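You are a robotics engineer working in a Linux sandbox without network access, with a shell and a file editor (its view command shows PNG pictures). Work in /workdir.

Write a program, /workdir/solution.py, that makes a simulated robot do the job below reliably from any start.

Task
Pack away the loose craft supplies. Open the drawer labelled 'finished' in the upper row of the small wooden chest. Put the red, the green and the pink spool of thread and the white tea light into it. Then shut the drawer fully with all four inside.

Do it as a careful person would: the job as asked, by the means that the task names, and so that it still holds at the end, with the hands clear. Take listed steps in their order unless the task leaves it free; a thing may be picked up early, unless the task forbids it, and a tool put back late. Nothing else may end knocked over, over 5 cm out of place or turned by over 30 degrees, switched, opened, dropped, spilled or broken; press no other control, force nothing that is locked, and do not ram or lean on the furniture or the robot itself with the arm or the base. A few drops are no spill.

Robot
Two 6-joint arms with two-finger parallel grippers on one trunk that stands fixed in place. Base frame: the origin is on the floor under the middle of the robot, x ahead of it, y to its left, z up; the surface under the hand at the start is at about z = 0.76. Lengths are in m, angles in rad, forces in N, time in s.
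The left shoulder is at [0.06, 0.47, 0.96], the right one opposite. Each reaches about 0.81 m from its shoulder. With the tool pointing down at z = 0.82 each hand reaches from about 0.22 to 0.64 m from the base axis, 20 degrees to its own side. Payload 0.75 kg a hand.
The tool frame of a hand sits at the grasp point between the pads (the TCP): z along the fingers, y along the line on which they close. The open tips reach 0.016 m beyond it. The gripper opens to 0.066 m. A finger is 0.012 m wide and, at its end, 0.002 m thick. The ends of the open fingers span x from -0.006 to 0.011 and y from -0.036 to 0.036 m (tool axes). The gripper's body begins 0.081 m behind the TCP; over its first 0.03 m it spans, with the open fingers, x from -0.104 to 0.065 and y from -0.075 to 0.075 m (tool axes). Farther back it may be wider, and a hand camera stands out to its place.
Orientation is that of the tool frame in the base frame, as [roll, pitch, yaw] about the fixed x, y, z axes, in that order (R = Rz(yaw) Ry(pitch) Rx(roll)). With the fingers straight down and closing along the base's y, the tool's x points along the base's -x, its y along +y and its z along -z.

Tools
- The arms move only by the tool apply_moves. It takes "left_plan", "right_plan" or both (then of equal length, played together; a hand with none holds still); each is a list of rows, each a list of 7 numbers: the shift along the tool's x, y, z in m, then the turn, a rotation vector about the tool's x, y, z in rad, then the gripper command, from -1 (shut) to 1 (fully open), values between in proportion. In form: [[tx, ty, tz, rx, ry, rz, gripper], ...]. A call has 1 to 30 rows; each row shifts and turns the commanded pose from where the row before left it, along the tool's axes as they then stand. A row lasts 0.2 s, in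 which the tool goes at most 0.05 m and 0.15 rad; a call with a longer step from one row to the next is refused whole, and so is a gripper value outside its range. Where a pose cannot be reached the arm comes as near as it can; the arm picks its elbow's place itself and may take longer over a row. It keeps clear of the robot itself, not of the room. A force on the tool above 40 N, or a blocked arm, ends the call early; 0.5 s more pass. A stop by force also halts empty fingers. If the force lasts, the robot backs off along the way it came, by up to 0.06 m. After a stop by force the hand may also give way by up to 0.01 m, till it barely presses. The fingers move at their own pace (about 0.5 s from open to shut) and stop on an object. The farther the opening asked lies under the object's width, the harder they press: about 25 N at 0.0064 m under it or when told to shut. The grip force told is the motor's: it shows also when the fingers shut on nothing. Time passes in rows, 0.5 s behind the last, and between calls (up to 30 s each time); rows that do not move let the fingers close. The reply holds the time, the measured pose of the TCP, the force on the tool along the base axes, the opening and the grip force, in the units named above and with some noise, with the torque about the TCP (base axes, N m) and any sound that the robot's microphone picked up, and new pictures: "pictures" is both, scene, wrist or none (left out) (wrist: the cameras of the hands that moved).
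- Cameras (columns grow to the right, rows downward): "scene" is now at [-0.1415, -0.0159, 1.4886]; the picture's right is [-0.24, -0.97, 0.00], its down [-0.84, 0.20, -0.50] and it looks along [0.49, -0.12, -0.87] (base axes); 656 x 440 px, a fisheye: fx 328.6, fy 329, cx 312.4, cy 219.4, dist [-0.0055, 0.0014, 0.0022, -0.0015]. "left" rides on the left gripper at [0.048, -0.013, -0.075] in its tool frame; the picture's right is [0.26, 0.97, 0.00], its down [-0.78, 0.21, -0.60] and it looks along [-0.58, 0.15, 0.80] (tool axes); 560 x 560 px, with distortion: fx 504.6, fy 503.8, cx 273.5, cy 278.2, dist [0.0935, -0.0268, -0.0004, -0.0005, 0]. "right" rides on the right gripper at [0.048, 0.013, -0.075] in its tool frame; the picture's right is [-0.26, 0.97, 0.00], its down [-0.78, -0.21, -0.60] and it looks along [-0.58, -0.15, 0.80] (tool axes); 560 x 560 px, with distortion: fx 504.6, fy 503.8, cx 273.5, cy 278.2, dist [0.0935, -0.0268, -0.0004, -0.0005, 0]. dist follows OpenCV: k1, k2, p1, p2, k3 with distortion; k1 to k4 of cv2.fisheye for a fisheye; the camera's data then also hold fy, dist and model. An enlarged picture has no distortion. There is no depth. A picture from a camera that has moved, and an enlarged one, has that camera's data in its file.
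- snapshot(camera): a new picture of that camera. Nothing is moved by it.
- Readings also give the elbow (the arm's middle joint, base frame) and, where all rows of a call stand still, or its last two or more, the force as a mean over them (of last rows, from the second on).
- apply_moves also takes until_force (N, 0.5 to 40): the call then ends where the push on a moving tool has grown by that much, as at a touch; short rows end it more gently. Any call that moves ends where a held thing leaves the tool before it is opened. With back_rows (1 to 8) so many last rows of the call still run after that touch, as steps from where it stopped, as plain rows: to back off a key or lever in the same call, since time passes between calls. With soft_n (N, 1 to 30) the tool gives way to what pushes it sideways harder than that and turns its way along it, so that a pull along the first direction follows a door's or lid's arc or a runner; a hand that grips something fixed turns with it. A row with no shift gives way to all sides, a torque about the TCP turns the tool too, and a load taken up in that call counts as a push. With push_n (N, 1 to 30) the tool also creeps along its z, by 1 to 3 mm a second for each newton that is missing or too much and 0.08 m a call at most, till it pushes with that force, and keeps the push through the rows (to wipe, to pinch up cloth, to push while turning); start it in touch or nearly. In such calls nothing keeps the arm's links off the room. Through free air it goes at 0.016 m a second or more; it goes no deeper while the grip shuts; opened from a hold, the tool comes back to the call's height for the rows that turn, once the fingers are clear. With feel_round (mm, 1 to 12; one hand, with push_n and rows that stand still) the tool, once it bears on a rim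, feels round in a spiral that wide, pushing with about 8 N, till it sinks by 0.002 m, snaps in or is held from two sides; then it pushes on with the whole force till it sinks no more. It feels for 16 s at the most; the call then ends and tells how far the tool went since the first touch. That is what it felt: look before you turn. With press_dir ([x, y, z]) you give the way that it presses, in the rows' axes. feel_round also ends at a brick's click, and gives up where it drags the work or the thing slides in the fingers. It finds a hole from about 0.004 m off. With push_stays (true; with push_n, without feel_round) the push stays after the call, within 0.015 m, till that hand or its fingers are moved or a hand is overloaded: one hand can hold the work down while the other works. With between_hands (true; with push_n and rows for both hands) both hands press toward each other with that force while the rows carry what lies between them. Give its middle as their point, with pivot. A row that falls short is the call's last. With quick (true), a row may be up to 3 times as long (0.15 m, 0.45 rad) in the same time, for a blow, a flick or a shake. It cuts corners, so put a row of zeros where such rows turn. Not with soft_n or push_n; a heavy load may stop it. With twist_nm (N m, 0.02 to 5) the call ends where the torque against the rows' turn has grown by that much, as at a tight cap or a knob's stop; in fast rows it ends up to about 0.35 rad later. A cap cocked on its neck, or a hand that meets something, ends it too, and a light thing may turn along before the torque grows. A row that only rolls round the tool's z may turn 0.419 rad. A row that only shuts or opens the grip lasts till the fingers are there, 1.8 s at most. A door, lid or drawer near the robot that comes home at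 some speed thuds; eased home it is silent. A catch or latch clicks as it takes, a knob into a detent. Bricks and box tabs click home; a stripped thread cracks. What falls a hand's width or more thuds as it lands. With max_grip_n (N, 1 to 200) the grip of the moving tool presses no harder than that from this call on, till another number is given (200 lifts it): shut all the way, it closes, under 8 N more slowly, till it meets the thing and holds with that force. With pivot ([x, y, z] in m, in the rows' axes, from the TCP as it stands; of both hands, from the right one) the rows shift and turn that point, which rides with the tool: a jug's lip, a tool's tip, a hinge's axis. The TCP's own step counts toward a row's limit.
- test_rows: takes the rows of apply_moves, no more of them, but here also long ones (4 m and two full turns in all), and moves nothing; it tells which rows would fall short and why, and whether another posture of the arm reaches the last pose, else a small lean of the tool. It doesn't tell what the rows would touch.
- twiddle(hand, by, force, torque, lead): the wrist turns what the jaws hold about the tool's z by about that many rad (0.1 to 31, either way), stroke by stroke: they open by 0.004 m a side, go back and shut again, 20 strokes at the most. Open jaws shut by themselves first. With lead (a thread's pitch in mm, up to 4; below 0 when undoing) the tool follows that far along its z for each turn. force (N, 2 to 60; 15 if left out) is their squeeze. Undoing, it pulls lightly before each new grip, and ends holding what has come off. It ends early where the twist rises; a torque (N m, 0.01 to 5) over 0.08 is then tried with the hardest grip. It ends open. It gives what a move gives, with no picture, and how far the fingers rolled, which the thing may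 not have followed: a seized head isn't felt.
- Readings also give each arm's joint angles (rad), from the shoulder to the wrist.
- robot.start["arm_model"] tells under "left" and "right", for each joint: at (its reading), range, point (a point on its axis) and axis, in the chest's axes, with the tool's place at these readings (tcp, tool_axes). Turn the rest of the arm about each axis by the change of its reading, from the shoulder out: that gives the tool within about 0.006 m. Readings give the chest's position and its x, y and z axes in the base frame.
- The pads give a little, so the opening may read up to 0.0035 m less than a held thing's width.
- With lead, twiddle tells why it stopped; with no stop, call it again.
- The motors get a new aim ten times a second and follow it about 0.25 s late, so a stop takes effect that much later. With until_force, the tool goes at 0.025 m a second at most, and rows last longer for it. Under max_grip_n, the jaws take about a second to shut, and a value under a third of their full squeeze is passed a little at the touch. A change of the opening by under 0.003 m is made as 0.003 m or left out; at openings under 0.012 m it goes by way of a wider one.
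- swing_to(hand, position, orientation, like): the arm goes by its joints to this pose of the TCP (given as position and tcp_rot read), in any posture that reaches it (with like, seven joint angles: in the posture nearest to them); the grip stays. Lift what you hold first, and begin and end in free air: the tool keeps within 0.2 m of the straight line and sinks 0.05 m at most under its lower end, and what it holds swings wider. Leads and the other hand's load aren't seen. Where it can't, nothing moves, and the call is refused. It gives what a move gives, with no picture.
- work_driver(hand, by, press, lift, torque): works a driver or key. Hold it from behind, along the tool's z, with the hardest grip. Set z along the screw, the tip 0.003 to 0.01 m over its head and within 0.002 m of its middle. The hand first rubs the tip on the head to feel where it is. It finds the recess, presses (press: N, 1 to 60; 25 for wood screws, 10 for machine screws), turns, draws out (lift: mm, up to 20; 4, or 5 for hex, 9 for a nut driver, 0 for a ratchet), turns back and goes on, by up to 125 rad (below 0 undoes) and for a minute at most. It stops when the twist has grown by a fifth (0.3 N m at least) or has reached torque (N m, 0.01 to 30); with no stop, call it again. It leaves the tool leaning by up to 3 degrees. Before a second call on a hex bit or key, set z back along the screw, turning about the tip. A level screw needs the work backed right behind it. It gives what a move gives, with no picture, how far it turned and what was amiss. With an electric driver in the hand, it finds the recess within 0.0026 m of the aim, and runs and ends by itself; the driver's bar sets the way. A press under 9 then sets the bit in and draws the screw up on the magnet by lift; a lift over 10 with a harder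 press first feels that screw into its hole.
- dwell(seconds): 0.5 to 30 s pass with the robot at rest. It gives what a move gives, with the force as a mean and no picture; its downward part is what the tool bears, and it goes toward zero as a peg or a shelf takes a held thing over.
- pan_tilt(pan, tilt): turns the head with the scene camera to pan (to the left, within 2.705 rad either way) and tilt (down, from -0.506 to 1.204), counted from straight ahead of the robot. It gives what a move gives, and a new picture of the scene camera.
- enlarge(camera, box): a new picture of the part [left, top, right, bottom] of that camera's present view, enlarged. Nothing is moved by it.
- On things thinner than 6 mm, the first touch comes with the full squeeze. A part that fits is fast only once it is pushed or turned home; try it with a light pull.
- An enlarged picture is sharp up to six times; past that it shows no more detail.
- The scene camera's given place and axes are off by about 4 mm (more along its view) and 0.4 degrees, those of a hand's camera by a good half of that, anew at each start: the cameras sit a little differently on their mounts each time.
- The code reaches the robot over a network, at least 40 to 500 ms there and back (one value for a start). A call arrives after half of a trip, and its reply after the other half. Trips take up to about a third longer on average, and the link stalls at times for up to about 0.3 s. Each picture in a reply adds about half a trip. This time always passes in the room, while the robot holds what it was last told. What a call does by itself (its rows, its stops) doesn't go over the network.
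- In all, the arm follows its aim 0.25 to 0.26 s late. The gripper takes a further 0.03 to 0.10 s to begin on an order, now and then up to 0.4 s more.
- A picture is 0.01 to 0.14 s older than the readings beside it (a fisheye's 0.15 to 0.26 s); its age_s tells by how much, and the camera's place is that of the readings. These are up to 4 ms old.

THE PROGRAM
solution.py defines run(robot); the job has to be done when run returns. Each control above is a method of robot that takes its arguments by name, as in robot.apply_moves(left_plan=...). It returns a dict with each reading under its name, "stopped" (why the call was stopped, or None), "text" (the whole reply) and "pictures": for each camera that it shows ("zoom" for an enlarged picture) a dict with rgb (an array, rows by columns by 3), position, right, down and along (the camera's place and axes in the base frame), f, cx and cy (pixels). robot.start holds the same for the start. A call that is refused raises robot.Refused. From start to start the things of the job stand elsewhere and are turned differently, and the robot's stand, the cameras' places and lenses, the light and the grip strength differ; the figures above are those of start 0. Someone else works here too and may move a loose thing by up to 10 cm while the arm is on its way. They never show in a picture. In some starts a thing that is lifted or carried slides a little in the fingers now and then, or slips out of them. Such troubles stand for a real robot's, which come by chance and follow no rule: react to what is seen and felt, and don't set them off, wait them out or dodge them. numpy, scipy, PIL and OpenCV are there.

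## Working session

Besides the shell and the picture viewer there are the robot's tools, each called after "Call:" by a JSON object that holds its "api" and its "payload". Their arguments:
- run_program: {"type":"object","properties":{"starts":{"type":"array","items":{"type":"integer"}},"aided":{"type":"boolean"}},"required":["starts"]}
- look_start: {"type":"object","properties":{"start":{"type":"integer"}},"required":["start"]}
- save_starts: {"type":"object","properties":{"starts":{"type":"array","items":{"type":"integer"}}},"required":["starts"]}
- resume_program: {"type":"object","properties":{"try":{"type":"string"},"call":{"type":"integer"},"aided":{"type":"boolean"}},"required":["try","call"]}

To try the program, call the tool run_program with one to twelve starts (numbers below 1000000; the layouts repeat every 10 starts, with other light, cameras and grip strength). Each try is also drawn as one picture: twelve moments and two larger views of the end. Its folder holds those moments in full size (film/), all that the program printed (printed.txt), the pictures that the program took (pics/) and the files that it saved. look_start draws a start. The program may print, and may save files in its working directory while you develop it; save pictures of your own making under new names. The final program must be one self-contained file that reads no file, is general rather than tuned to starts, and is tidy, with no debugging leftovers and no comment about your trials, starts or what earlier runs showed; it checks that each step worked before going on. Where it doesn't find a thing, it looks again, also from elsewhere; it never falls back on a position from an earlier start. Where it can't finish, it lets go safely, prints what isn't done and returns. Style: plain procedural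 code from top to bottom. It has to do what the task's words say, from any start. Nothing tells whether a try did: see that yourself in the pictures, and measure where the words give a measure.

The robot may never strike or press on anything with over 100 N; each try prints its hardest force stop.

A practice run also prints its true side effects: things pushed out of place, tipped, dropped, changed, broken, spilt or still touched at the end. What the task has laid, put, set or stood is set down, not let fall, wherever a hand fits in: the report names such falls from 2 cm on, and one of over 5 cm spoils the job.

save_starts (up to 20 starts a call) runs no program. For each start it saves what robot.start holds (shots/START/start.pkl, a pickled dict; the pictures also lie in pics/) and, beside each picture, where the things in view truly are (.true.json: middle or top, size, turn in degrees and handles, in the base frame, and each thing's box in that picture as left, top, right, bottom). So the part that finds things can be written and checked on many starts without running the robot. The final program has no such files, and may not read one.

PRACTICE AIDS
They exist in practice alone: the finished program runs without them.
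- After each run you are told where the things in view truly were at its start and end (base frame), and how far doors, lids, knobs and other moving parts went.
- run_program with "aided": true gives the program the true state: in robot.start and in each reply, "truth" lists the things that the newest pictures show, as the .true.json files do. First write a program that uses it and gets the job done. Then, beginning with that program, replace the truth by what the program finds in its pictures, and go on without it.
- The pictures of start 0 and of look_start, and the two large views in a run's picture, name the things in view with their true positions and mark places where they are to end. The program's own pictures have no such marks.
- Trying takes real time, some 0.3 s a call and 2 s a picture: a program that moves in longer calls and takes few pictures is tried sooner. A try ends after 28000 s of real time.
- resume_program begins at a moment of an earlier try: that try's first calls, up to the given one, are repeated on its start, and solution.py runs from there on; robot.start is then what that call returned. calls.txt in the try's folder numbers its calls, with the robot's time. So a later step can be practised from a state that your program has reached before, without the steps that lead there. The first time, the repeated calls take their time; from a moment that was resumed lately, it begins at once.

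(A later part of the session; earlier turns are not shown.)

```bash
cd /workdir && cat src/2_vision.py
```

```text
# Pictures

def make_view(picture):
    """A picture's camera, and its colours measured from those of the wood."""
    rgb = cv2.GaussianBlur(picture['rgb'].astype(np.float32), (0, 0), 1.0) + 4
    red, green, blue = np.moveaxis(np.log(rgb), 2, 0)
    warm, cool = red - green, blue - green
    wood = (cool < -0.2) & (cool > -0.7) & (warm > -0.05) & (warm < 0.5) & (rgb[..., 1] > 70) & (rgb[..., 0] < 250)
    if wood.sum() < 2000:
        wood = rgb[..., 1] >= np.median(rgb[..., 1])
    warm, cool = warm - np.median(warm[wood]), cool - np.median(cool[wood])
    return {'eye': np.array(picture['position']), 'axes': np.column_stack([picture[k] for k in ('right', 'down', 'along')]),
            'focus': np.array([picture['f'], picture.get('fy', picture['f'])]), 'centre': np.array([picture['cx'], picture['cy']]),
            'lens': picture.get('dist', [0.0] * 4), 'fisheye': picture.get('model') == 'fisheye', 'hand': None,
            'rgb': picture['rgb'],  #dev
            'paleness': cool, 'redness': warm + 0.45 * cool, 'blue': blue.copy(), 'light': green - np.median(green[wood]),
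            'hidden': np.zeros(green.shape, np.float32)}


def project(view, points):
    local = (points - view['eye']) @ view['axes']
    flat = local[..., :2] / np.maximum(local[..., 2:], 0.01)
    square, lens = np.sum(flat * flat, -1, keepdims=True), view['lens']
    if view['fisheye']:
        radius = np.sqrt(square) + 1e-12
        angle = np.arctan(radius)
        scale = angle / radius * (1 + sum(k * angle ** (2 * i + 2) for i, k in enumerate(lens)))
    else:
        square = np.minimum(square, 1.5)
        scale = 1 + lens[0] * square + lens[1] * square ** 2
    return flat * scale * view['focus'] + view['centre']


def sample(image, pixels, outside=0.0):
    flat = pixels.reshape(-1, pixels.shape[-2], 2).astype(np.float32)
    parts = [cv2.remap(image, flat[i:i + 30000], None, cv2.INTER_LINEAR, borderValue=outside) for i in range(0, len(flat), 30000)]
    return np.concatenate(parts).reshape(pixels.shape[:-1])


def cover(image, pixels):
    cv2.fillConvexPoly(image, cv2.convexHull(np.clip(pixels, -5000, 5000).astype(np.int32)), 1.0)


def corrected(job, view, state=None):
    """The view with its camera where it truly is."""
    state = job['state'] if state is None else state
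    if view['hand'] is None:
        error = state[HEAD_ERROR]
        return dict(view, eye=view['eye'] + view['axes'] @ error[3:], axes=view['axes'] @ turn(error[:3]))
    position, rotation = true_pose(job, view['hand'], view['angles'], state)
    position, rotation = position + state[LOOK_ERROR][3:], turn(state[LOOK_ERROR][:3]) @ rotation
    return dict(view, eye=position + rotation @ view['eye'], axes=rotation @ view['axes'])


def finger_tip(gap, depth):
    """The corners of a finger's outline, from its tip back by depth, in the tool frame."""
    near, far = np.array([0.0089, gap / 2, 0.016]), np.array([-0.0015, gap / 2, 0.016])
    return np.array([near + depth * np.array([0.135, 0.65, -1]), near, far, far + depth * np.array([-0.355, 0.097, -1])])


def hand_view(job, hand):
    """A new picture of the hand's camera, placed in the tool frame, with the fingers masked."""
    arm = job[hand]
    reply = send(job, hand, [[0] * 6 + [arm['grip']]], pictures='wrist')
    view = make_view(reply['pictures'][hand])
    rotation = Rotation.from_euler('xyz', reply[hand + '_tcp_rot']).as_matrix()
    view.update(hand=hand, angles=arm['angles'], axes=rotation.T @ view['axes'],
                eye=rotation.T @ (view['eye'] - reply[hand + '_position']) + arm['mount'])
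    if arm['measured']:
        mask_fingers(view, arm['gap'])
    return view


def mask_fingers(view, gap):
    corners = np.vstack([finger_tip(gap, 0.06), [[0.022, gap / 2 + 0.006, -0.044]]])
    for side in (1, -1):
        cover(view['hidden'], project(view, corners * [1, side, 1]))
    view['hidden'] = cv2.dilate(view['hidden'], np.ones((7, 7)))


def aim_head(job, pan, tilt):
    job['head'] = make_view(job['robot'].pan_tilt(pan=pan, tilt=tilt)['pictures']['scene'])


def head_view(job, point, half):
    """An enlarged picture of the head camera, half pixels to each side of the point."""
    size = np.array(job['head']['light'].shape[::-1])
    middle = np.clip(project(job['head'], np.array(point)), half, size - half)
    box = [int(x) for x in np.r_[middle - half, middle + half]]
    return make_view(job['robot'].enlarge(camera='scene', box=box)['pictures']['zoom'])


# Outlines

def outward(loops):
    along = unit(np.roll(loops, -1, -2) - np.roll(loops, 1, -2))
    normals = np.stack([along[..., 1], -along[..., 0]], -1)
    return normals * np.sign(np.sum(normals * (loops - loops.mean(-2, keepdims=True)), (-2, -1), keepdims=True))


def polygon(corners, counts):
    """Points along a closed polygon, and which of them lie clear of its corners."""
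    sides = [np.linspace(a, b, n, endpoint=False) for a, b, n in zip(corners, np.roll(corners, -1, 0), counts)]
    return np.vstack(sides), np.concatenate([np.arange(n) > 0 for n in counts]).astype(float)


def contrast(view, feature, inner, outer, signs, most):
    """How far the feature falls from the inner to the outer pixels, summed over an outline."""
    free = sample(view['hidden'], inner, 1.0) + sample(view['hidden'], outer, 1.0) < 0.01
    return np.sum(np.clip((sample(feature, inner) - sample(feature, outer)) * signs, -most, most) * free, -1)


def fit_outline(view, feature, outline, signs, mean, covariance, ranges, least, start=None):
    """Fit the values that outline() turns into loops of pixels to the feature's edges.

    signs is 1 where the feature is higher inside, -1 where it is lower and 0 for unused points.
    Gives the values, their covariance, the number of points on an edge and their share of those in view.
    """
    root, signs = np.linalg.cholesky(covariance), signs.ravel()
    x = np.zeros(len(mean)) if start is None else np.linalg.solve(root, start - mean)
    for width in ranges:
        loops = outline(mean + root @ x)
        pixels, normals = loops.reshape(-1, 2), outward(loops).reshape(-1, 2)
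        steps = np.arange(-width - 1.5, width + 1.6, 0.5)
        lines = pixels[:, None] + normals[:, None] * steps[:, None]
        profiles, blocked = sample(feature, lines) * signs[:, None], sample(view['hidden'], lines, 1.0) > 0.01
        falls = (profiles[:, :-6] - profiles[:, 6:]) * ~(blocked[:, :-6] | blocked[:, 6:])
        steps = steps[3:-3]
        best = np.argmax(falls * (1 - 0.4 * (steps / width) ** 2), 1)
        peaks = falls[np.arange(len(pixels)), best]
        weights = np.maximum(falls - 0.6 * peaks[:, None], 0) * (np.abs(steps - steps[best, None]) < 2.6)
        offsets = weights @ steps / np.maximum(weights.sum(1), 1e-9)
        seen = (signs != 0) & ~blocked[:, len(steps) // 2:len(steps) // 2 + 7].any(1)
        found = seen & (peaks > least)
        slopes = np.stack([np.sum((outline(mean + root @ (x + 0.01 * e)).reshape(-1, 2) - pixels) * normals, 1) / 0.01
                           for e in np.eye(len(x))], 1)
        change = np.zeros(len(x))
        for scale in (width, width / 2, width / 4, width / 4):
            weights = found / (1 + ((offsets - slopes @ change) / max(scale, 1.0)) ** 2) ** 2 / 2
            information = slopes.T @ (slopes * weights[:, None]) + np.eye(len(x))
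            change = np.linalg.solve(information, slopes.T @ (weights * offsets) - x)
        x = x + change
    hits = int(np.sum(found & (np.abs(offsets - slopes @ change) < 0.5 * width)))
    note_fit(view, outline(mean + root @ x), pixels + normals * offsets[:, None], found, np.abs(offsets - slopes @ change) < 0.5 * width)  #dev
    return mean + root @ x, root @ np.linalg.inv(information) @ root.T, hits, hits / max(seen.sum(), 1)


def measure_mount(job, view):
    """Find where the hand's camera truly sits, from the outline of the open fingers."""
    arm = job[view['hand']]
    loop, signs = polygon(finger_tip(arm['gap'], 0.02), (10, 8, 10, 4))
    loops, signs = np.array([loop, loop * [1, -1, 1]]), np.tile(-signs * (np.arange(32) < 28), 2)
    shift, _, _, share = fit_outline(view, view['light'], lambda x: project(view, loops - x), signs,
                                     np.zeros(3), np.eye(3) * 0.003 ** 2, (30, 15, 8, 4), 0.15)
    note('mount', np.round(shift * 1000, 1), share)  #dev
    if share > 0.6:
        arm['mount'], arm['measured'], view['eye'] = shift, True, view['eye'] + shift
        mask_fingers(view, arm['gap'])


# The chest

def front_outlines(state, eye):
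    """The outlines of the six labels and the six knobs as seen from the eye, and their signs."""
    origin, axes = chest_frame(state)
    fronts = CELLS - np.outer(state[DRAWN_OUT], [1, 0, 0])
    label, label_signs = polygon(LABEL_HALF * [[0, -1, -1], [0, 1, -1], [0, 1, 1], [0, -1, 1]], (11, 5, 11, 5))
    sight = unit(fronts + KNOB - (eye - origin) @ axes)
    across = unit(np.cross(sight, UP))
    angles = np.linspace(0, 2 * np.pi, 32, endpoint=False)[:, None]
    normals = across[:, None] * np.cos(angles) + np.cross(sight, across)[:, None] * np.sin(angles)
    knobs = KNOB + 0.0045 * normals + 0.0052 * unit(normals * [0, 1, 1]) + 0.0006 * np.tanh(normals * [8, 0, 0])
    loops = np.concatenate([fronts[:, None] + LABEL + label, fronts[:, None] + knobs])
    return origin + loops @ axes.T, np.vstack([np.tile(label_signs, (6, 1)), -1.0 * (normals[..., 0] < 0.25)])


def front_pixels(job, view, state):
    view = corrected(job, view, state)
    return project(view, front_outlines(state, view['eye'])[0])


def drawer_shade(job, view, out, length):
    """The part of the picture that is filled by this length of the drawer, counted from its face."""
    shade = np.zeros_like(view['hidden'])
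    corners = itertools.product((-0.009 - out, length - out), (-0.061, 0.061), (0.007, 0.097))
    cover(shade, project(view, at_cell(job, np.array(list(corners)))))
    return shade


def front_signs(job, view, state):
    """The signs of the front's outlines, without the points that the open drawer hides."""
    view = corrected(job, view, state)
    points, signs = front_outlines(state, view['eye'])
    out = 0.0 if job['drawer'] is None else state[DRAWN_OUT][job['drawer']]
    if out > 0.01:
        shade = drawer_shade(job, view, out, out)
        others = np.arange(12) % 6 != job['drawer']
        signs[others] *= sample(shade, project(view, points))[others] < 0.5
    return signs


def front_contrast(view, loops, signs):
    normals = outward(loops)
    size = np.sum((loops - loops.mean(-2, keepdims=True)) * normals, -1).min(-1)[..., None, None]
    inner, outer = [(loops + share * size * normals)[..., ::2, :] for share in (-0.4, 0.5)]
    return inner.reshape(*loops.shape[:-3], -1, 2), outer.reshape(*loops.shape[:-3], -1, 2), signs[:, ::2].ravel()


def fit_front(job, view, guess, least_hits=60):
    """Measure the chest's front in this view, from a guess of the state, and learn from it."""
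    def outline(state):
        return front_pixels(job, view, state)

    known = job['state'], job['covariance']
    state = fit_outline(view, view['paleness'], outline, front_signs(job, view, guess), *known, (16, 10, 6), 0.05, guess)[0]
    state, covariance, hits, share = fit_outline(view, view['blue'], outline, front_signs(job, view, state), *known, (5, 3, 3), 0.06, state)
    note('front', view['hand'], hits, round(share, 2), 'look', np.round(state[LOOK_ERROR] / LOOK_DOUBT, 1), 'out', np.round(state[DRAWN_OUT] * 1000, 1))  #dev
    if hits < least_hits or share < 0.7:
        return False
    state[LOOK_ERROR], covariance[LOOK_ERROR], covariance[:, LOOK_ERROR] = 0, 0, 0
    covariance[LOOK_ERROR, LOOK_ERROR] = np.diag(np.square(LOOK_DOUBT))
    job['state'], job['covariance'] = state, (covariance + covariance.T) / 2
    return True


def measure_front(job, view):
    """Search a hand camera's view for the chest's front, shifted and rolled, then fit it."""
    hand, state = view['hand'], job['state']
    doubt = np.sqrt(np.diag(job['covariance'])[JOINT_ERRORS[hand]][5])
    grid = np.arange(-20, 21) * (4.0 if doubt > 0.03 else 2.0)
    shifts = np.stack(np.meshgrid(grid, grid), -1).reshape(-1, 1, 2)
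    signs, best = front_signs(job, view, state), (-np.inf,)
    for roll in np.arange(-6, 7) * 0.03 if doubt > 0.03 else [0.0]:
        guess = state.copy()
        guess[JOINT_ERRORS[hand]][5] += roll
        loops = front_pixels(job, view, guess)
        inner, outer, used = front_contrast(view, loops, signs)
        scores = contrast(view, view['paleness'], inner + shifts, outer + shifts, used, 0.2)
        if scores.max() > best[0]:
            best = scores.max(), guess, loops + shifts[np.argmax(scores)]
    _, guess, wanted = best
    visible = (sample(view['hidden'], wanted, 1.0) < 0.01) & (signs != 0)
    if visible.sum() < 40:
        return False
    root, pixels = np.linalg.cholesky(job['covariance']), front_pixels(job, view, guess)[visible]
    slopes = np.stack([(front_pixels(job, view, guess + 0.01 * e)[visible] - pixels).ravel() / 0.01 for e in root.T], 1)
    change = np.linalg.solve(slopes.T @ slopes + 400 * np.eye(len(root)), slopes.T @ (wanted[visible] - pixels).ravel())
    return fit_front(job, view, guess + root @ change)


def search_front(job, view, state, xs, ys, yaws):
    """Of these places of the chest, the one at which its labels and knobs stand out most."""
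    seen, state, best = corrected(job, view), state.copy(), (-np.inf,)
    for x, yaw in itertools.product(xs, yaws):
        state[CHEST] = x, 0.0, table_height(job), yaw
        points, signs = front_outlines(state, seen['eye'] - [0, np.mean(ys), 0])
        loops = project(seen, points[None, :, ::2] + np.outer(ys, [0, 1, 0])[:, None, None])
        scores = contrast(view, view['paleness'], *front_contrast(view, loops, signs[:, ::2]), 0.2)
        if scores.max() > best[0]:
            best = scores.max(), (x, ys[np.argmax(scores)], table_height(job), yaw)
    return best[1]


def find_chest(job):
    """Search the table for the six labels and knobs, looking in several directions if need be."""
    for pan in (0.05, 0.45, -0.35):
        aim_head(job, pan, 0.85)
        middle = job['head']['eye'][:2] + 0.6 * np.array([np.cos(pan), np.sin(pan)])
        view = head_view(job, [*middle, TABLE + 0.05], 170)
        places = np.arange(0.42, 0.68, 0.006), middle[1] + np.arange(-0.36, 0.36, 0.006), np.arange(-3, 4) * 0.07
        job['state'][CHEST] = search_front(job, view, job['state'], *places)
        if fit_front(job, head_view(job, job['state'][CHEST][:3] + 0.09 * UP, 75), job['state'], 160):
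            return
    raise RuntimeError('the chest of drawers was not found')


def doubt_chest(job, out, spread):
    """Allow for the chest having been nudged by about spread, and for its drawer standing about out."""
    i, doubt = DRAWN_OUT.start + job['drawer'], np.zeros(len(DOUBT))
    job['state'][i], job['covariance'][i], job['covariance'][:, i] = out, 0, 0
    doubt[CHEST], doubt[i] = (spread, spread, 0, 4 * spread), 0.005
    job['covariance'] += np.diag(doubt ** 2)


def measure_drawer(job):
    """Measure with the head camera where the chest stands now and how far the drawer is out."""
    view = head_view(job, at_cell(job, [-0.04, -0.8 * CELLS[job['drawer']][1], -0.01]), 90)
    for spread in (0.001, 0.015):
        state, outs, scores = job['state'].copy(), np.arange(0, DRAWER_TRAVEL + 0.004, 0.002), []
        if spread > 0.001:
            x, y, _, yaw = state[CHEST]
            grid = np.arange(-15, 16) * 0.004
            state[CHEST] = search_front(job, view, state, x + grid, y + grid, yaw + 5 * grid[::2])
        own = np.arange(12) % 6 == job['drawer']
        signs = front_outlines(state, view['eye'])[1][own]
        for out in outs:
            state[DRAWN_OUT][job['drawer']] = out
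            scores.append(contrast(view, view['paleness'], *front_contrast(view, front_pixels(job, view, state)[own], signs), 0.2))
        state[DRAWN_OUT][job['drawer']] = outs[np.argmax(scores)]
        doubt_chest(job, outs[np.argmax(scores)], spread)
        if max(scores) > 1.0 and fit_front(job, view, state, 140):
            return
    raise RuntimeError('the drawer could not be made out')


def read_labels(job):
    """Choose the drawer of the upper row whose label reads 'finished'."""
    word = np.array([[letter == '#' for letter in line] for line in WORD], np.float32)
    word = cv2.GaussianBlur(word, (0, 0), 0.8)
    y, z = np.meshgrid(np.arange(0.028, -0.028, -0.0006), np.arange(0.0084, -0.0085, -0.0006))
    origin, axes = chest_frame(job['state'])
    likeness = []
    for cell in CELLS[:3]:
        view = corrected(job, head_view(job, origin + axes @ (cell + LABEL), 55))
        label = origin + (cell + LABEL + np.stack([0 * y, y, z], -1)) @ axes.T
        ink = -sample(view['light'], project(view, label))
        note_ink(ink)  #dev
        likeness.append(cv2.matchTemplate(ink, word, cv2.TM_CCOEFF_NORMED).max())
    note('labels', np.round(likeness, 2))  #dev
    if max(likeness) < 0.72:
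        raise RuntimeError("no drawer of the upper row reads 'finished'")
    job['drawer'] = int(np.argmax(likeness))


# The things

def thing_outline(name, middle, axis, eye):
    """The outline of a tea light's wax or of a spool's visible thread, and its signs."""
    if name == TEA_LIGHT:
        shape, signs = np.c_[np.linspace(0, 2 * np.pi, 44, endpoint=False), np.full(44, 0.0073), np.full(44, 0.019)], np.ones(44)
    else:
        parts = [((-1.2, -0.016, 0.0125), (1.2, -0.016, 0.0125), 12), ((1.47, -0.015, 0.0125), (1.47, 0.005, 0.0125), 10),
                 ((0.95, 0.016, 0.014), (-0.95, 0.016, 0.014), 12), ((-1.47, 0.005, 0.0125), (-1.47, -0.015, 0.0125), 10)]
        shape = np.vstack([np.linspace(a, b, n) for a, b, n in parts])
        signs = np.concatenate([np.r_[0, np.ones(n - 2), 0] for _, _, n in parts])
    sight = eye - middle
    axis = axis * np.where(np.sum(axis * sight, -1, keepdims=True) < 0, -1, 1)
    across = unit(np.cross(axis, sight))[..., None, :]
    axis, (angle, along, radius) = axis[..., None, :], shape.T[..., None]
    return middle[..., None, :] + along * axis + radius * (np.cos(angle) * np.cross(across, axis) + np.sin(angle) * across), signs


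def likeness_to(view, name):
    """For each pixel, from 0 to 1, how much its colour is the thing's."""
    def rise(values, low, high):
        return np.clip((values - low) / (high - low), 0, 1)

    def near(values):
        return cv2.dilate(cv2.blur(values, (3, 3)), np.ones((9, 9)), iterations=3 if view['hand'] else 1)

    redness, paleness = view['redness'], view['paleness']
    if name == TEA_LIGHT:
        return rise(paleness, 0.0, 0.26) * rise(-np.abs(redness), -0.3, -0.15) * rise(view['light'], -1.3, -0.8)
    if name == 'green spool':
        return rise(-redness, 0.08, 0.5)
    near_red = near(rise(cv2.blur(redness - 0.6 * paleness, (5, 5) if view['hand'] else (1, 1)), 0.56, 0.72))
    if name == 'red spool':
        return rise(redness, 0.1, 0.6) * near_red
    return rise(redness, 0.08, 0.42) * near(rise(redness, 0.2, 0.4) * rise(paleness, 0.0, 0.12)) * (1 - near_red)


def fit_thing(view, name, likeness, middle, axis, doubt, width):
    """Fit a thing's middle and axis; doubt gives their spreads, 3 for each."""
    def outline(x):
        return project(view, thing_outline(name, x[:3], turn(x[3:]) @ axis, view['eye'])[0])

    signs = thing_outline(name, middle, axis, view['eye'])[1]
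    ranges = [max(share * width, 3.0) for share in (1, 0.6, 0.35, 0.25)]
    x, _, hits, share = fit_outline(view, likeness, outline, signs, np.r_[middle, 0, 0, 0], np.diag(np.square(doubt)), ranges, 0.12)
    loop = outline(x)
    inner, outer = [loop.mean(0) + scale * (loop - loop.mean(0)) for scale in (0.6, 1.35)]
    filled = contrast(view, likeness, inner, outer, signs, 1.0) * share / max(hits, 1)
    return {'middle': x[:3], 'axis': turn(x[3:]) @ axis, 'hits': hits, 'share': share, 'filled': filled}


def best_match(view, name, likeness, middles, axes, doubts):
    """Try the thing at all these places, and fit the likeliest few. None if none of them fits well."""
    points, signs = thing_outline(name, middles, axes, view['eye'])
    loops = project(view, points[:, signs > 0][:, ::2])
    centres = loops.mean(1, keepdims=True)
    scores = contrast(view, likeness, centres + 0.75 * (loops - centres), centres + 1.3 * (loops - centres), 1.0, 0.7)
    fits = []
    for _ in range(4):
        i = np.argmax(scores)
        if scores[i] < 3:
            break
        width = 0.005 * view['focus'][0] / np.linalg.norm(middles[i] - view['eye'])
        fits.append(fit_thing(view, name, likeness, middles[i], axes[i], doubts[i], width))
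        scores[(np.linalg.norm(middles - middles[i], axis=1) < 0.015) & (np.abs(axes @ axes[i]) > 0.8)] = 0
    note_match(view, name, fits)  #dev
    fits = [fit for fit in fits if fit['share'] + max(fit['filled'] - 0.8, 0) > 0.7 and fit['hits'] >= 16]
    return max(fits, key=lambda fit: fit['hits'] * fit['share']) if fits else None


def find_thing(job, view, name, around, within, floor):
    """Look for a thing that stands or lies on a surface of this height, near a point."""
    view, (radius, height, _) = dict(corrected(job, view), hidden=view['hidden'].copy()), THINGS[name]
    for other, thing in known_things(job).items():
        if other != name and np.linalg.norm(thing['middle'] - view['eye']) < np.linalg.norm(around - view['eye']) + max(within):
            cover(view['hidden'], project(view, thing_points(other, thing, 0.001)))
    likeness = likeness_to(view, name)
    x, y = [around[i] + np.arange(-within[i], within[i], 0.003) for i in (0, 1)]
    places = np.stack(np.meshgrid(x, y, [floor]), -1).reshape(-1, 3)
    ways = [(UP, height / 2, [0.004, 0.004, 0.002, 0.01, 0.01, 0.01])]
    if name != TEA_LIGHT:
        ways += [(turn([0, 0, yaw])[:, 0], radius, [0.004, 0.004, 0.002, 0.01, 0.01, 0.3]) for yaw in np.arange(8) * np.pi / 8]
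    size = int(0.016 * view['focus'][0] / max(np.linalg.norm(around - view['eye']), 0.1))
    likely = cv2.dilate(cv2.blur(likeness, (size // 3 + 1,) * 2), np.ones((size, size)))
    tries = [(middle, axis, doubt) for axis, lift, doubt in ways
             for middle in (places + lift * UP)[sample(likely, project(view, places + lift * UP)[:, None])[:, 0] > 0.45]]
    return best_match(view, name, likeness, *map(np.array, zip(*tries))) if tries else None


def find_on_table(job, view, name, around, within):
    """Look for a thing on the table, passing over the drawer and what is in it."""
    shade = drawer_shade(job, corrected(job, view), drawn_out(job), drawn_out(job))
    thing = find_thing(job, dict(view, hidden=view['hidden'] + shade), name, around, within, table_height(job))
    return thing if thing and thing['share'] + thing['filled'] > 1.35 else None


def behind_face(job, view, point):
    """The view with the drawer's face masked, if that stands between the camera and the point."""
    seen = corrected(job, view)
    face = at_drawer(job, [-0.004, 0, 0.094])
    if seen['eye'][0] < face[0] < point[0] and point[2] < face[2] < seen['eye'][2]:
        return dict(view, hidden=view['hidden'] + drawer_shade(job, seen, drawn_out(job), 0.001))
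    return view
```

```bash
cd /workdir && cat src/3_plan.py
```

```text
# Room for the hand

def frame_points(first, second):
    """Points along the edges of a block between two sections, each (x from, x to, y from, y to, z)."""
    ends = [np.array([(x0, y0, z), (x1, y0, z), (x1, y1, z), (x0, y1, z)]) for x0, x1, y0, y1, z in (first, second)]
    edges = [*zip(*ends), *zip(ends[0], np.roll(ends[0], 1, 0))]
    return np.vstack([np.linspace(a, b, int(np.linalg.norm(b - a) / 0.007) + 2) for a, b in edges])


def hand_points(hand, gap, load=None):
    """Points on the fingers, the rail, the cameras' mounts, the wrist and the load, in the tool frame."""
    def section(depth):
        return -0.002 - 0.37 * depth, 0.009 + 0.27 * depth, gap / 2, gap / 2 + 0.002 + 0.41 * depth, 0.016 - depth

    depths = (0.0, 0.02, 0.035, 0.05, 0.065, 0.07)
    finger = [frame_points(section(a), section(b)) for a, b in zip(depths, depths[1:])]
    finger.append(frame_points(section(0.07), (-0.02, 0.02, gap / 2, gap / 2 + 0.026, -0.075)))
    blocks = [(-0.022, 0.022, -0.075, 0.075, -0.075, -0.105), (0.038, 0.062, -0.023, -0.003, -0.071, -0.094),
              (-0.115, -0.063, -0.022, 0.022, -0.092, -0.135), (-0.035, 0.035, -0.035, 0.035, -0.13, -0.235)]
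    body = [frame_points((*block[:4], block[4]), (*block[:4], block[5])) for block in blocks]
    points = np.vstack(finger + [part * [1, -1, 1] for part in finger] + body) * [1, SIDE[hand], 1]
    return np.vstack([points, thing_points(load['name'], load)]) if load else points


def obstacles(job, without=None, out=None):
    """What the hands keep clear of, in the chest's frame.

    The table, the trunk, the workplace beside the chest and the chest's parts are boxes (from and to in x, y, z).
    The things are cylinders.
    """
    origin, axes = chest_frame(job['state'])
    outs = job['state'][DRAWN_OUT].copy()
    outs[job['drawer']] = outs[job['drawer']] if out is None else out
    x, y, z = CELLS[job['drawer']] - [outs[job['drawer']], 0, 0]
    boxes = [(-1, 1, -2, 2, -0.1, -0.006), (-1, TRUNK_FRONT - origin[0], -2, 2, 0, TRUNK_TOP - origin[2]), (-0.047, 1, -2, -0.25, 0, 0.09),
             (0, 0.17, -0.196, y - 0.06, 0, 0.2), (0, 0.17, y + 0.06, 0.196, 0, 0.2),
             (0, 0.17, -0.196, 0.196, 0.192, 0.2), (0, 0.17, -0.196, 0.196, 0, z), (x, 0, y - 0.057, y + 0.057, z, z + 0.003),
             (x, x + 0.16, y + 0.052, y + 0.06, z, z + 0.067), (x, x + 0.16, y - 0.06, y - 0.052, z, z + 0.067),
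             (x + 0.153, x + 0.17, y - 0.06, y + 0.06, z, z + 0.067)]
    for (_, y, z), x in zip(CELLS, -outs):
        boxes += [(x - 0.008, x, y - 0.058, y + 0.058, z + 0.012, z + 0.094), (x - 0.03, x, y - 0.01, y + 0.01, z + 0.029, z + 0.049)]
    return np.array(boxes, np.float32), [(name, (thing['middle'] - origin) @ axes, thing['axis'] @ axes)
                                         for name, thing in known_things(job).items() if name != without]


def room(job, points, poses, solids, enough=0.03):
    """For each pose, the least distance from these points of the tool frame to the solids."""
    def distance(beyond):
        return (np.sqrt(np.sum(np.maximum(beyond, 0) ** 2, 0)) + np.minimum(beyond.max(0), 0)).min(1, initial=enough)

    def near(low, high):
        return placed[..., np.all((most > low - enough) & (least < high + enough), 1)]

    origin, axes = chest_frame(job['state'])
    placed = (axes.T @ poses[1]).astype(np.float32) @ points.T.astype(np.float32)
    placed = np.moveaxis(placed + ((poses[0] - origin) @ axes).astype(np.float32)[..., None], 1, 0)
    least, most = placed.min(1, initial=np.inf).T, placed.max(1, initial=-np.inf).T
    rooms = []
    for box in solids[0]:
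        part = near(box[0::2], box[1::2])
        rooms.append(distance(np.maximum(box[0::2, None, None] - part, part - box[1::2, None, None])))
    for name, middle, axis in solids[1]:
        part = near(middle - 0.025, middle + 0.025) - middle[:, None, None]
        along = np.tensordot(axis, part, 1)
        across = np.sqrt(np.maximum(np.sum(part ** 2, 0) - along ** 2, 0))
        rooms.append(distance(np.array([across - THINGS[name][0], np.abs(along) - THINGS[name][1] / 2])))
    return np.min(rooms, 0)


def route(job, hand, goal):
    """Poses that lead to the goal in straight moves with room all round, or None."""
    arm, start, solids = job[hand], true_pose(job, hand), obstacles(job)
    points = hand_points(hand, arm['gap'], arm['load'])
    tight = room(job, points, stacked([start, goal]), solids)

    def clear(first, second):
        poses = blend(first, second, np.linspace(0, 1, int(span(first, second) / 0.012) + 2))
        if not in_reach(job, hand, poses, REACH + 0.004)[1:-1].all():
            return False
        wanted = [least + 0.2 * np.linalg.norm(poses[0] - end[0], axis=1) for least, end in zip(tight, (start, goal))]
        return bool(np.all(room(job, points, poses, solids) > np.minimum(np.minimum(*wanted), 0.022) - 0.003))

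    def grow(tree, stop):
        """Join the stop to the tree's root or to one of its nearest ends. Gives the way from the root, or None."""
        for way in [tree[0]] + sorted(tree[1:], key=lambda way: span(way[-1], stop))[:3]:
            if clear(way[-1], stop):
                tree.append(way + [stop])
                return tree[-1]
        return None

    if clear(start, goal):
        return [goal]
    trees = [[start]], [[goal]]
    for spread in (0.05, 0.08):
        positions, rotations = blend(start, goal, np.clip(job['chance'].uniform(-0.3, 1.3, 500), 0, 1))
        stops = positions + job['chance'].normal([-0.03, 0, 0.03], spread, (500, 3)), turn(job['chance'].normal(0, 2.5 * spread, (500, 3))) @ rotations
        usable = (stops[0][:, 0] > 0.24) & in_reach(job, hand, stops) & (room(job, points, stops, solids) > 0.025)
        for stop in sorted(itertools.compress(zip(*stops), usable), key=lambda stop: span(start, stop) + span(stop, goal))[::2]:
            first, second = [grow(tree, stop) for tree in trees]
            if first and second:
                way, short = first + second[-2::-1], [0]
                while short[-1] < len(way) - 1:
                    short.append(next(i for i in range(len(way) - 1, 0, -1) if i == short[-1] + 1 or clear(way[short[-1]], way[i])))
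                return [way[i] for i in short[1:]]
    return None


def backed(poses, way):
    """The poses drawn back by this way in the tool's frame."""
    return poses[0] - poses[1] @ way, poses[1]


def approach(hand, poses):
    """A far and a near pose before a grasp, from which the hand's camera sees the place."""
    return backed(poses, [-0.022, 0.005 * SIDE[hand], 0.095]), backed(poses, [-0.007, 0.0, 0.04])


def stands(thing):
    return abs(thing['axis'][2]) > 0.7


def by_ends(load):
    return abs(load['axis'][1]) > 0.7


def seated(name, middle, axis):
    """A load in the tool frame, as the closing fingers centre and square it."""
    return {'name': name, 'middle': middle * [1, 0, 1], 'axis': unit(axis * ([0, 1, 0] if by_ends({'axis': axis}) else [1, 0, 1]))}


def load_of(name, thing, pose):
    return seated(name, pose[1].T @ (thing['middle'] - pose[0]), pose[1].T @ thing['axis'])


def breadth(name, ends):
    return THINGS[name][1] if ends else 2 * THINGS[name][0]


def open_gap(name, ends):
    return min(breadth(name, ends) + 0.024, FULL_GAP)


def loose_gap(load):
    return breadth(load['name'], by_ends(load)) + 0.006


def plan_on_table(job, hand, name, point, offset, tilts, yaws, ends, out=None):
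    """The best pose that has offset (tool frame) at the point, or None. The first tilt is the one wanted."""
    bearing = heading(point - job[hand]['points'][1])
    yaws = np.arange(-9, 10) * 0.15 if yaws is None else (np.array(yaws) - bearing + np.pi) % (2 * np.pi) - np.pi
    yaw, tilt = [part.ravel() for part in np.meshgrid(yaws, tilts)]
    rotations = attitude(bearing + yaw, tilt)
    poses = point - rotations @ offset, rotations
    steps, points, solids = [poses, *approach(hand, poses)], hand_points(hand, open_gap(name, ends)), obstacles(job, name, out)
    usable = np.all([in_reach(job, hand, step) for step in steps], 0) & (np.abs(yaw) < 2.0)
    if not usable.any():
        return None
    rooms = np.min([room(job, points, step, solids, 0.015) for step in steps], 0)
    costs = 0.03 * np.abs(tilt - tilts[0]) + 0.003 * np.abs(yaw) + 0.1 * np.maximum(stretch(job, hand, poses) - 0.56, 0)
    costs += job['chance'].normal(0, 0.002 * job['misses'], len(costs))
    usable &= rooms >= 0.006
    best = np.argmax(rooms - costs + usable)
    return (poses[0][best], poses[1][best]) if usable[best] else None


def askew(load, rotations):
    return np.arccos(np.minimum(np.abs((rotations @ load['axis'])[..., 2]), 1.0))


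def load_depth(load, rotations):
    """How far the load reaches below its middle."""
    radius, height, _ = THINGS[load['name']]
    return height / 2 * np.cos(askew(load, rotations)) + radius * np.sin(askew(load, rotations))


def plan_in_drawer(job, hand, load, berth):
    """The poses that take the load from above the drawer to its berth, and the least room on that way.

    A setting is the load's x and y in the drawer, its height over the floor, and the hand's yaw, tilt and lean.
    The berth is chosen first, then the way out of it, step by step.
    """
    points, solids = hand_points(hand, loose_gap(load), load), obstacles(job)
    mirror = np.array([1, SIDE[hand], 1, SIDE[hand], 1, SIDE[hand]])

    def poses_of(settings):
        settings = settings * mirror
        rotations = facing_chest(job, *settings[:, 3:].T)
        middles = at_drawer(job, settings[:, :3] + np.outer(DRAWER_FLOOR + load_depth(load, rotations), UP))
        return middles - rotations @ load['middle'], rotations

    def improve(start, spread, weights, enough, rounds):
        best = start
        for share in 0.65 ** np.arange(rounds):
            settings = np.vstack([best, best + share * np.array(spread) * job['chance'].normal(size=(150, 6))])
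            settings[:, 2] = np.maximum(settings[:, 2], 0)
            poses, costs = poses_of(settings), np.linalg.norm((settings - start) * weights, axis=1)
            rooms = room(job, points, poses, solids, enough) - np.maximum(stretch(job, hand, poses) - REACH + 0.002, 0)
            rooms -= 0.05 * ~in_reach(job, hand, poses, 1.0)
            if not way:
                costs += 0.04 * askew(load, poses[1]) ** 2
            elif start[2] < 0.025 and way[-1][0][2] < 0.015:
                costs += 1.5 * np.abs(np.sum((poses[0] - poses_of(way[0][0][None])[0]) * poses[1][..., 1], 1))
            i = np.argmax(rooms + 2 * np.minimum(rooms - 0.003, 0) - costs)
            best = settings[i]
        return best, rooms[i]

    way = []
    way.append(improve(np.array(berth), [0.008, 0.008, 0.003, 0.15, 0.12, 0.08], [0.45, 0.25, 0.7, 0.003, 0.001, 0.003], 0.007, 8))
    while way[-1][0][2] < 0.068:
        setting = way[-1][0].copy()
        if setting[0] > 0.1 and setting[2] < 0.02:
            setting[0], setting[2], spread = setting[0] - 0.01, max(setting[2], 0.006), [0, 0.003, 0.002, 0.04, 0.07, 0.04]
        else:
            setting[2], spread = setting[2] + 0.012, [0.004, 0.003, 0, 0.04, 0.05, 0.04]
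        way.append(improve(setting, spread, [0.2, 0.2, 0.2, 0.01, 0.01, 0.01], 0.01 + 0.1 * setting[2], 5))
    settings, rooms = stacked(way[::-1])
    note('  way', load['name'][:5], np.round(settings[-1], 3), np.round(settings[0], 2), np.round(rooms * 1000).astype(int))  #dev
    return list(zip(*poses_of(settings))), rooms.min()


def grip_point(name, thing):
    return thing['middle'] + UP * (THINGS[name][2] if stands(thing) else 0.002)


def plan_grasp(job, hand, name, thing, tilts, ends=False, out=None):
    """The pose that takes the thing by its sides or by its ends, or None."""
    yaws = None if stands(thing) else heading(thing['axis']) + np.pi * (np.arange(2) + ends / 2)
    return plan_on_table(job, hand, name, grip_point(name, thing), PADS, tilts, yaws, ends, out)


def choose_berth(job, hand, name):
    """The first vacant berth that has good room for the thing, or else the roomiest."""
    rooms = {}
    for berth in BERTHS:
        place = [berth[0], berth[1] * SIDE[hand], berth[2]]
        if all(np.linalg.norm(thing['middle'] * [1, 1, 0] - place) > 0.015 for thing in job['stowed'].values()):
            axis = attitude(0.0, berth[4])[2]
            load = {'name': name, 'middle': PADS - THINGS[name][2] * axis, 'axis': axis}
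            rooms[berth] = plan_in_drawer(job, hand, load, berth)[1]
            if rooms[berth] > 0.002:
                break
    return max(rooms, key=rooms.get)


def bare(job, point):
    """Whether the last survey shows nothing but wood round this point of the table."""
    view, grid = corrected(job, job['survey']), np.arange(-0.045, 0.046, 0.003)
    pixels = project(view, point + np.stack([*np.meshgrid(grid, grid), np.zeros((len(grid),) * 2)], -1))
    odd = (np.abs(sample(view['redness'], pixels, 1.0)) > 0.15) | (sample(view['paleness'], pixels) > 0.2)
    return np.mean(odd | (sample(view['light'], pixels) < -0.7)) < 0.005


def plan_setting(job, hand, load, near):
    """The pose that sets the load on a bare place where the drawer's hand takes it well, upright if it can be."""
    name, placer, ends = load['name'], job['placer'], by_ends(load)
    tilt = (np.arctan2(load['axis'][0], load['axis'][2]) + np.pi / 2) % np.pi - np.pi / 2
    upright = not ends and -0.98 < tilt < 1.1
    tilt = np.clip(tilt if upright else 0.3 if ends else tilt % np.pi - np.pi / 2, -0.7, 0.9)
    lift = load_depth(load, attitude(0.0, tilt)) * UP
    places = [on_table(job, x, SIDE[placer] * y) for x in np.arange(-0.26, -0.14, 0.025) for y in np.arange(-0.18, 0.3, 0.03)]
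    others = [thing['middle'] for other, thing in job['things'].items() if other != name]
    fallback = None
    for place in sorted(places, key=lambda place: np.linalg.norm(place - near)):
        if all(np.linalg.norm(place - middle) > 0.085 for middle in others) and bare(job, place):
            lengthwise = heading(place - job[placer]['points'][1]) + np.pi * (np.arange(2) + ends / 2)
            yaws = None if upright else np.add.outer(lengthwise, [0.0, -0.4, 0.4]).ravel()
            setting = plan_on_table(job, hand, name, place + lift, load['middle'], [tilt], yaws, ends)
            if setting:
                thing = {'middle': place + lift, 'axis': setting[1] @ load['axis']}
                tilts = [BERTHS[list(THINGS).index(name)][4]] if upright else RIGHTING_TILTS
                taking = plan_grasp(job, placer, name, thing, tilts, out=DRAWER_TRAVEL)
                if taking and stretch(job, placer, taking) < 0.565:
                    return setting
                fallback = fallback or setting
    return fallback
```

```bash
cd /workdir && cat dev/r.sh dev/ev.sh; dev/r.sh runs/023_start512 195 260 | cut -c1-200 | head -80
```

```text
#!/bin/bash
# notes of a run between two calls: dev/r.sh run from to [grep -v pattern]
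grep -v -e '    survey' -e "${4:-zzzz}" $1/notes.txt | awk -F'[][]' -v a=$2 -v b=$3 '{split($2,c," "); if (c[1]>=a && c[1]<=b) print}' | cut -c1-165
#!/bin/bash
for d in "$@"; do echo "== $d: $(grep -e 'load True' -e 'not made' -e 'reached' -e 'not where' -e 'bad grip' -e fetch -e 'no route' -e stopped -e 'no angles' -e ALERT $d/notes.txt | grep -v -E 'reached ([0-9]+) of \1$' | sed -E 's/\[ *([0-9]+) t=[0-9]+\] /\1:/' | cut -c1-75 | tr '\n' ';')"; done
[195 t=405]    move l [0.487 0.06  0.955] err [ 1.  -0.3  1.5] rot 0.4 F 8 gap 0.0371 q5 1.478
[196 t=406]    move l [0.488 0.06  0.943] err [ 0.6  1.4 -2.6] rot 0.5 F 11 gap 0.0371 q5 1.484
[197 t=408]    move l [0.488 0.06  0.943] err [-0.1 -0.7  2.1] rot 0.3 F 26 gap 0.0371 q5 1.478
[198 t=410]    move l [0.488 0.06  0.932] err [ 0.6 -0.9  5.1] rot 0.7 F 10 gap 0.0372 q5 1.471
[199 t=411]    move l [0.488 0.06  0.932] err [-0.7 -0.8  1.7] rot 0.2 F 8 gap 0.0372 q5 1.471
[200 t=413]    move l [0.488 0.059 0.92 ] err [-0.   0.6 -5.1] rot 0.5 F 21 gap 0.0371 q5 1.466
[201 t=414]    move l [0.488 0.059 0.92 ] err [0.6 0.3 1.3] rot 0.2 F 9 gap 0.0371 q5 1.471
[202 t=416]    move l [0.488 0.059 0.908] err [-1.6  0.4 -2.4] rot 0.5 F 9 gap 0.0371 q5 1.422
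[203 t=417]    move l [0.488 0.059 0.908] err [0.7 1.2 1.2] rot 0.4 F 31 gap 0.0371 q5 1.435
[204 t=418]   truth load white err [-1.5  0.2 -2.5] [1.8 0.1 2.3] tilt 9 true 43
[204 t=418]   match white [ 0.003  -0.0004  0.0081] az-0.80 33 1.00 f0.53 (28 0.90)
[204 t=418] load True [ 4.7 -0.  11.6] [-1.7 -0.4 -3.6] swing -0.81 33 1.0 0.0371
[204 t=418] reached 5 of 7
[205 t=420]    move l [0.488 0.059 0.92 ] err [-0.7 -2.1  0.4] rot 0.7 F 9 gap 0.0371 q5 1.464
[206 t=421]    move l [0.488 0.06  0.932] err [-0.6  1.4  0.4] rot 0.5 F 35 gap 0.0371 q5 1.478
[207 t=423]    move l [0.488 0.06  0.943] err [ 0.1  0.2 -0.2] rot 0.1 F 17 gap 0.0371 q5 1.48
[208 t=424]    move l [0.487 0.06  0.955] err [-0.3  0.9 -0.2] rot 0.2 F 34 gap 0.0371 q5 1.475
[209 t=425]    move l [0.487 0.06  0.967] err [ 0.6 -0.8 -1. ] rot 0.1 F 9 gap 0.0371 q5 1.485
[210 t=427]    move l [0.487 0.059 0.956] err [ 0.4 -0.2  0.2] rot 0.4 F 34 gap 0.0371 q5 1.435
[211 t=428]    move l [0.488 0.059 0.946] err [ 0.  -0.1  0.3] rot 0.1 F 34 gap 0.0371 q5 1.398
[212 t=430]    move l [0.488 0.059 0.937] err [0.1 0.4 4.8] rot 0.4 F 28 gap 0.0371 q5 1.377
[213 t=431]    move l [0.488 0.059 0.937] err [ 0.4 -0.  -1.4] rot 0.3 F 14 gap 0.0371 q5 1.354
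[214 t=433]    move l [0.488 0.059 0.925] err [-0.2 -0.8 -2.2] rot 0.4 F 3 gap 0.0371 q5 1.319
[215 t=434]    move l [0.488 0.058 0.915] err [ 0.1  0.7 -1.3] rot 0.5 F 10 gap 0.0371 q5 1.306
[216 t=435]    move l [0.488 0.059 0.907] err [ 0.2 -0.3  0.8] rot 0.1 F 8 gap 0.0371 q5 1.286
[217 t=437]    move l [0.488 0.059 0.904] err [-0.4  0.3 -1.1] rot 0.1 F 8 gap 0.0371 q5 1.272
[217 t=437] touch [0. 0. 0.]
[219 t=440] no route [0.4863 0.0584 0.898 ] [0.3  0.45 1.12]
[220 t=450]    move l [0.504 0.066 0.994] err [0.2 1.6 6.6] rot 0.4 F 9 gap 0.05 q5 1.405
[221 t=456]    move l [0.3  0.45 1.12] err [-0.5  0.8 -5.5] rot 1.0 F 13 gap 0.05 q5 1.656
[223 t=458] front None 210 0.89 look [0. 0. 0. 0. 0. 0.] out [119.6   1.2   1.5   0.1  -0.1  -0.2]
[225 t=458] front None 211 0.89 look [0. 0. 0. 0. 0. 0.] out [119.6   1.2   1.5   0.1  -0.1  -0.2]
[228 t=468]    move l [0.419 0.12  1.006] err [0.9 0.5 0.3] rot 0.6 F 23 gap 0.066 q5 1.613
[229 t=470]   match red s [0.5685 0.0577 0.8922] az1.00 13 1.00 f0.08 (10 0.67)
[229 t=470]   match green [0.5342 0.0704 0.8924] az1.00 26 1.00 f1.05 (11 0.39)
[229 t=470]   truth seen in drawer green err [ 0.1 -1.2 -0.7]  tilt 0 true 0
[229 t=470]   match pink  [0.5244 0.0407 0.8908] az1.00 23 0.64 f0.57 (20 0.56)
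[229 t=470]   match white [0.5441 0.0282 0.8791] az1.00 14 0.88 f0.69 (14 0.82)
[229 t=470] in drawer [('red s', [0.128, -0.003, 0.036], 1.0, True), ('green', [0.095, 0.009, 0.036], 1.0, True), ('pink ', [0.08, -0.034, 0.036], 1.0, True)]
[231 t=473]    move l [0.469 0.061 0.986] err [ 0.7 -0.5  0.7] rot 0.4 F 30 gap 0.066 q5 1.541
[232 t=475]   match red s [0.566  0.0577 0.8925] az1.00 14 0.82 f0.88 (9 0.41)
[232 t=475]   match green [0.5321 0.0704 0.8921] az1.00 22 0.65 f0.78 (10 0.38)
[232 t=475]   match pink  [0.5215 0.0424 0.8925] az1.00 22 0.71 f0.77 (12 0.57)
[232 t=475]   truth seen in drawer pink  err [-1.6 -1.2 -0.7]  tilt 0 true 0
[232 t=475]   match white [0.4903 0.057  0.8807] az1.00 25 0.64 f0.60 (9 1.00)
[232 t=475] in drawer [('red s', [0.128, -0.003, 0.036], 1.0, True), ('green', [0.095, 0.009, 0.036], 1.0, True), ('pink ', [0.08, -0.034, 0.036], 1.0, True)]
[234 t=482]    move l [0.479 0.121 0.991] err [-0.8  0.6 -1. ] rot 0.2 F 30 gap 0.066 q5 1.731
[235 t=483]   match red s [0.568  0.057  0.8925] az1.00 16 0.84 f0.77 (11 0.69)
[235 t=483]   truth seen in drawer red s err [-0.1 -1.7 -0.7]  tilt 0 true 0
[235 t=483]   match green [0.5329 0.0701 0.892 ] az1.00 29 0.91 f0.76 (10 0.37)
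[235 t=483]   truth seen in drawer green err [-1.2 -1.5 -1.1]  tilt 0 true 0
[235 t=483]   match pink  [0.5229 0.0421 0.8924] az1.00 17 0.81 f0.86 (9 0.41)
[235 t=483]   truth seen in drawer pink  err [-0.2 -1.6 -0.7]  tilt 0 true 0
[235 t=483]   match white [0.4922 0.058  0.88  ] az1.00 24 0.62 f0.68 (14 0.39)
[235 t=483] in drawer [('red s', [0.129, -0.005, 0.036], 1.0, True), ('green', [0.094, 0.009, 0.036], 1.0, True), ('pink ', [0.08, -0.034, 0.036], 1.0, True)]
[237 t=487]    move l [0.443 0.131 1.054] err [ 0.2 -0.4 -1.3] rot 0.4 F 28 gap 0.066 q5 1.792
[238 t=491]    move l [0.309 0.059 0.93 ] err [ 0.4 -1.   0.9] rot 0.5 F 8 gap 0.066 q5 1.314
[239 t=492]   match white [ 0.5692 -0.1045  0.7674] az1.00 18 0.41 f0.36 (13 0.30)
[241 t=497]    move l [0.307 0.229 0.93 ] err [-1.  -0.6  0.6] rot 0.3 F 14 gap 0.066 q5 1.117
[242 t=498]   match white [0.6466 0.3271 0.7681] az1.00 21 0.48 f0.46 (17 0.39)
[244 t=503]    move l [0.306 0.399 0.93 ] err [-1.3 -3.5 -0.6] rot 0.8 F 12 gap 0.066 q5 1.086
[245 t=504]   match white [0.6481 0.3127 0.7681] az1.00 21 0.48 f0.41 (19 0.43)
[246 t=508]    move l [0.3  0.45 1.12] err [-0.6  0.9 -1. ] rot 0.4 F 10 gap 0.066 q5 1.667
[248 t=515]    move r [ 0.34  -0.07   0.966] err [ 2.5 -2.6 -2.8] rot 0.9 F 17 gap 0.066 q5 1.031
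[249 t=516] mount [-2.6  1.5  1.8] 0.9166666666666666
[249 t=516] front right 134 0.94 look [-0.  -0.1  0.  -0.   0.1 -0. ] out [119.6   1.2   1.5   0.1  -0.1  -0.2]
[250 t=519]    move r [ 0.391 -0.141  0.886] err [-1.2  1.6  0.8] rot 0.1 F 8 gap 0.066 q5 0.471
[251 t=521] front right 98 0.92 look [-0.1  0.3  0.  -0.2 -0.1  0.2] out [119.8   1.2   1.5   0.   -0.1  -0.2]
[252 t=524]    move r [0.35  0.058 0.896] err [ 1.  -0.8  0.3] rot 0.3 F 23 gap 0.066 q5 1.005
[253 t=526] front right 131 0.89 look [-0.3 -0.1  0.3 -0.  -0.4  0.1] out [119.8   1.2   1.5   0.   -0.1  -0.2]
[254 t=528]    move r [ 0.36  -0.011  0.986] err [-1.2  1.3  0.1] rot 0.4 F 25 gap 0.066 q5 1.491
[255 t=530] front right 89 0.97 look [ 0.4  0.4  0.  -1.2  0.6 -0.4] out [119.6   1.2   1.5   0.1  -0.1  -0.1]
[255 t=530] calibrated right 4 [ 0.4  0.  -0.2 -0.8 -1.8 -1.7] [-1.6  2.4 -0.1]
[257 t=534]    move r [0.42  0.    1.006] err [1.4 0.5 1.5] rot 0.4 F 5 gap 0.066 q5 1.468
[258 t=535]   match red s [0.568  0.0582 0.8921] az1.00 16 0.89 f0.85 (15 0.60)
[258 t=535]   truth seen in drawer red s err [-0.6  0.8 -1. ]  tilt 0 true 0
[258 t=535]   match green [0.5342 0.0707 0.8922] az1.00 17 0.57 f0.74 (12 0.33)
[258 t=535]   match pink  [0.5235 0.0436 0.8923] az1.00 18 0.75 f0.74 (10 0.50)
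[258 t=535]   truth seen in drawer pink  err [-0.1  1.2 -0.7]  tilt 0 true 0
[258 t=535]   match white [0.4961 0.0577 0.8788] az1.00 15 0.88 f0.53
```

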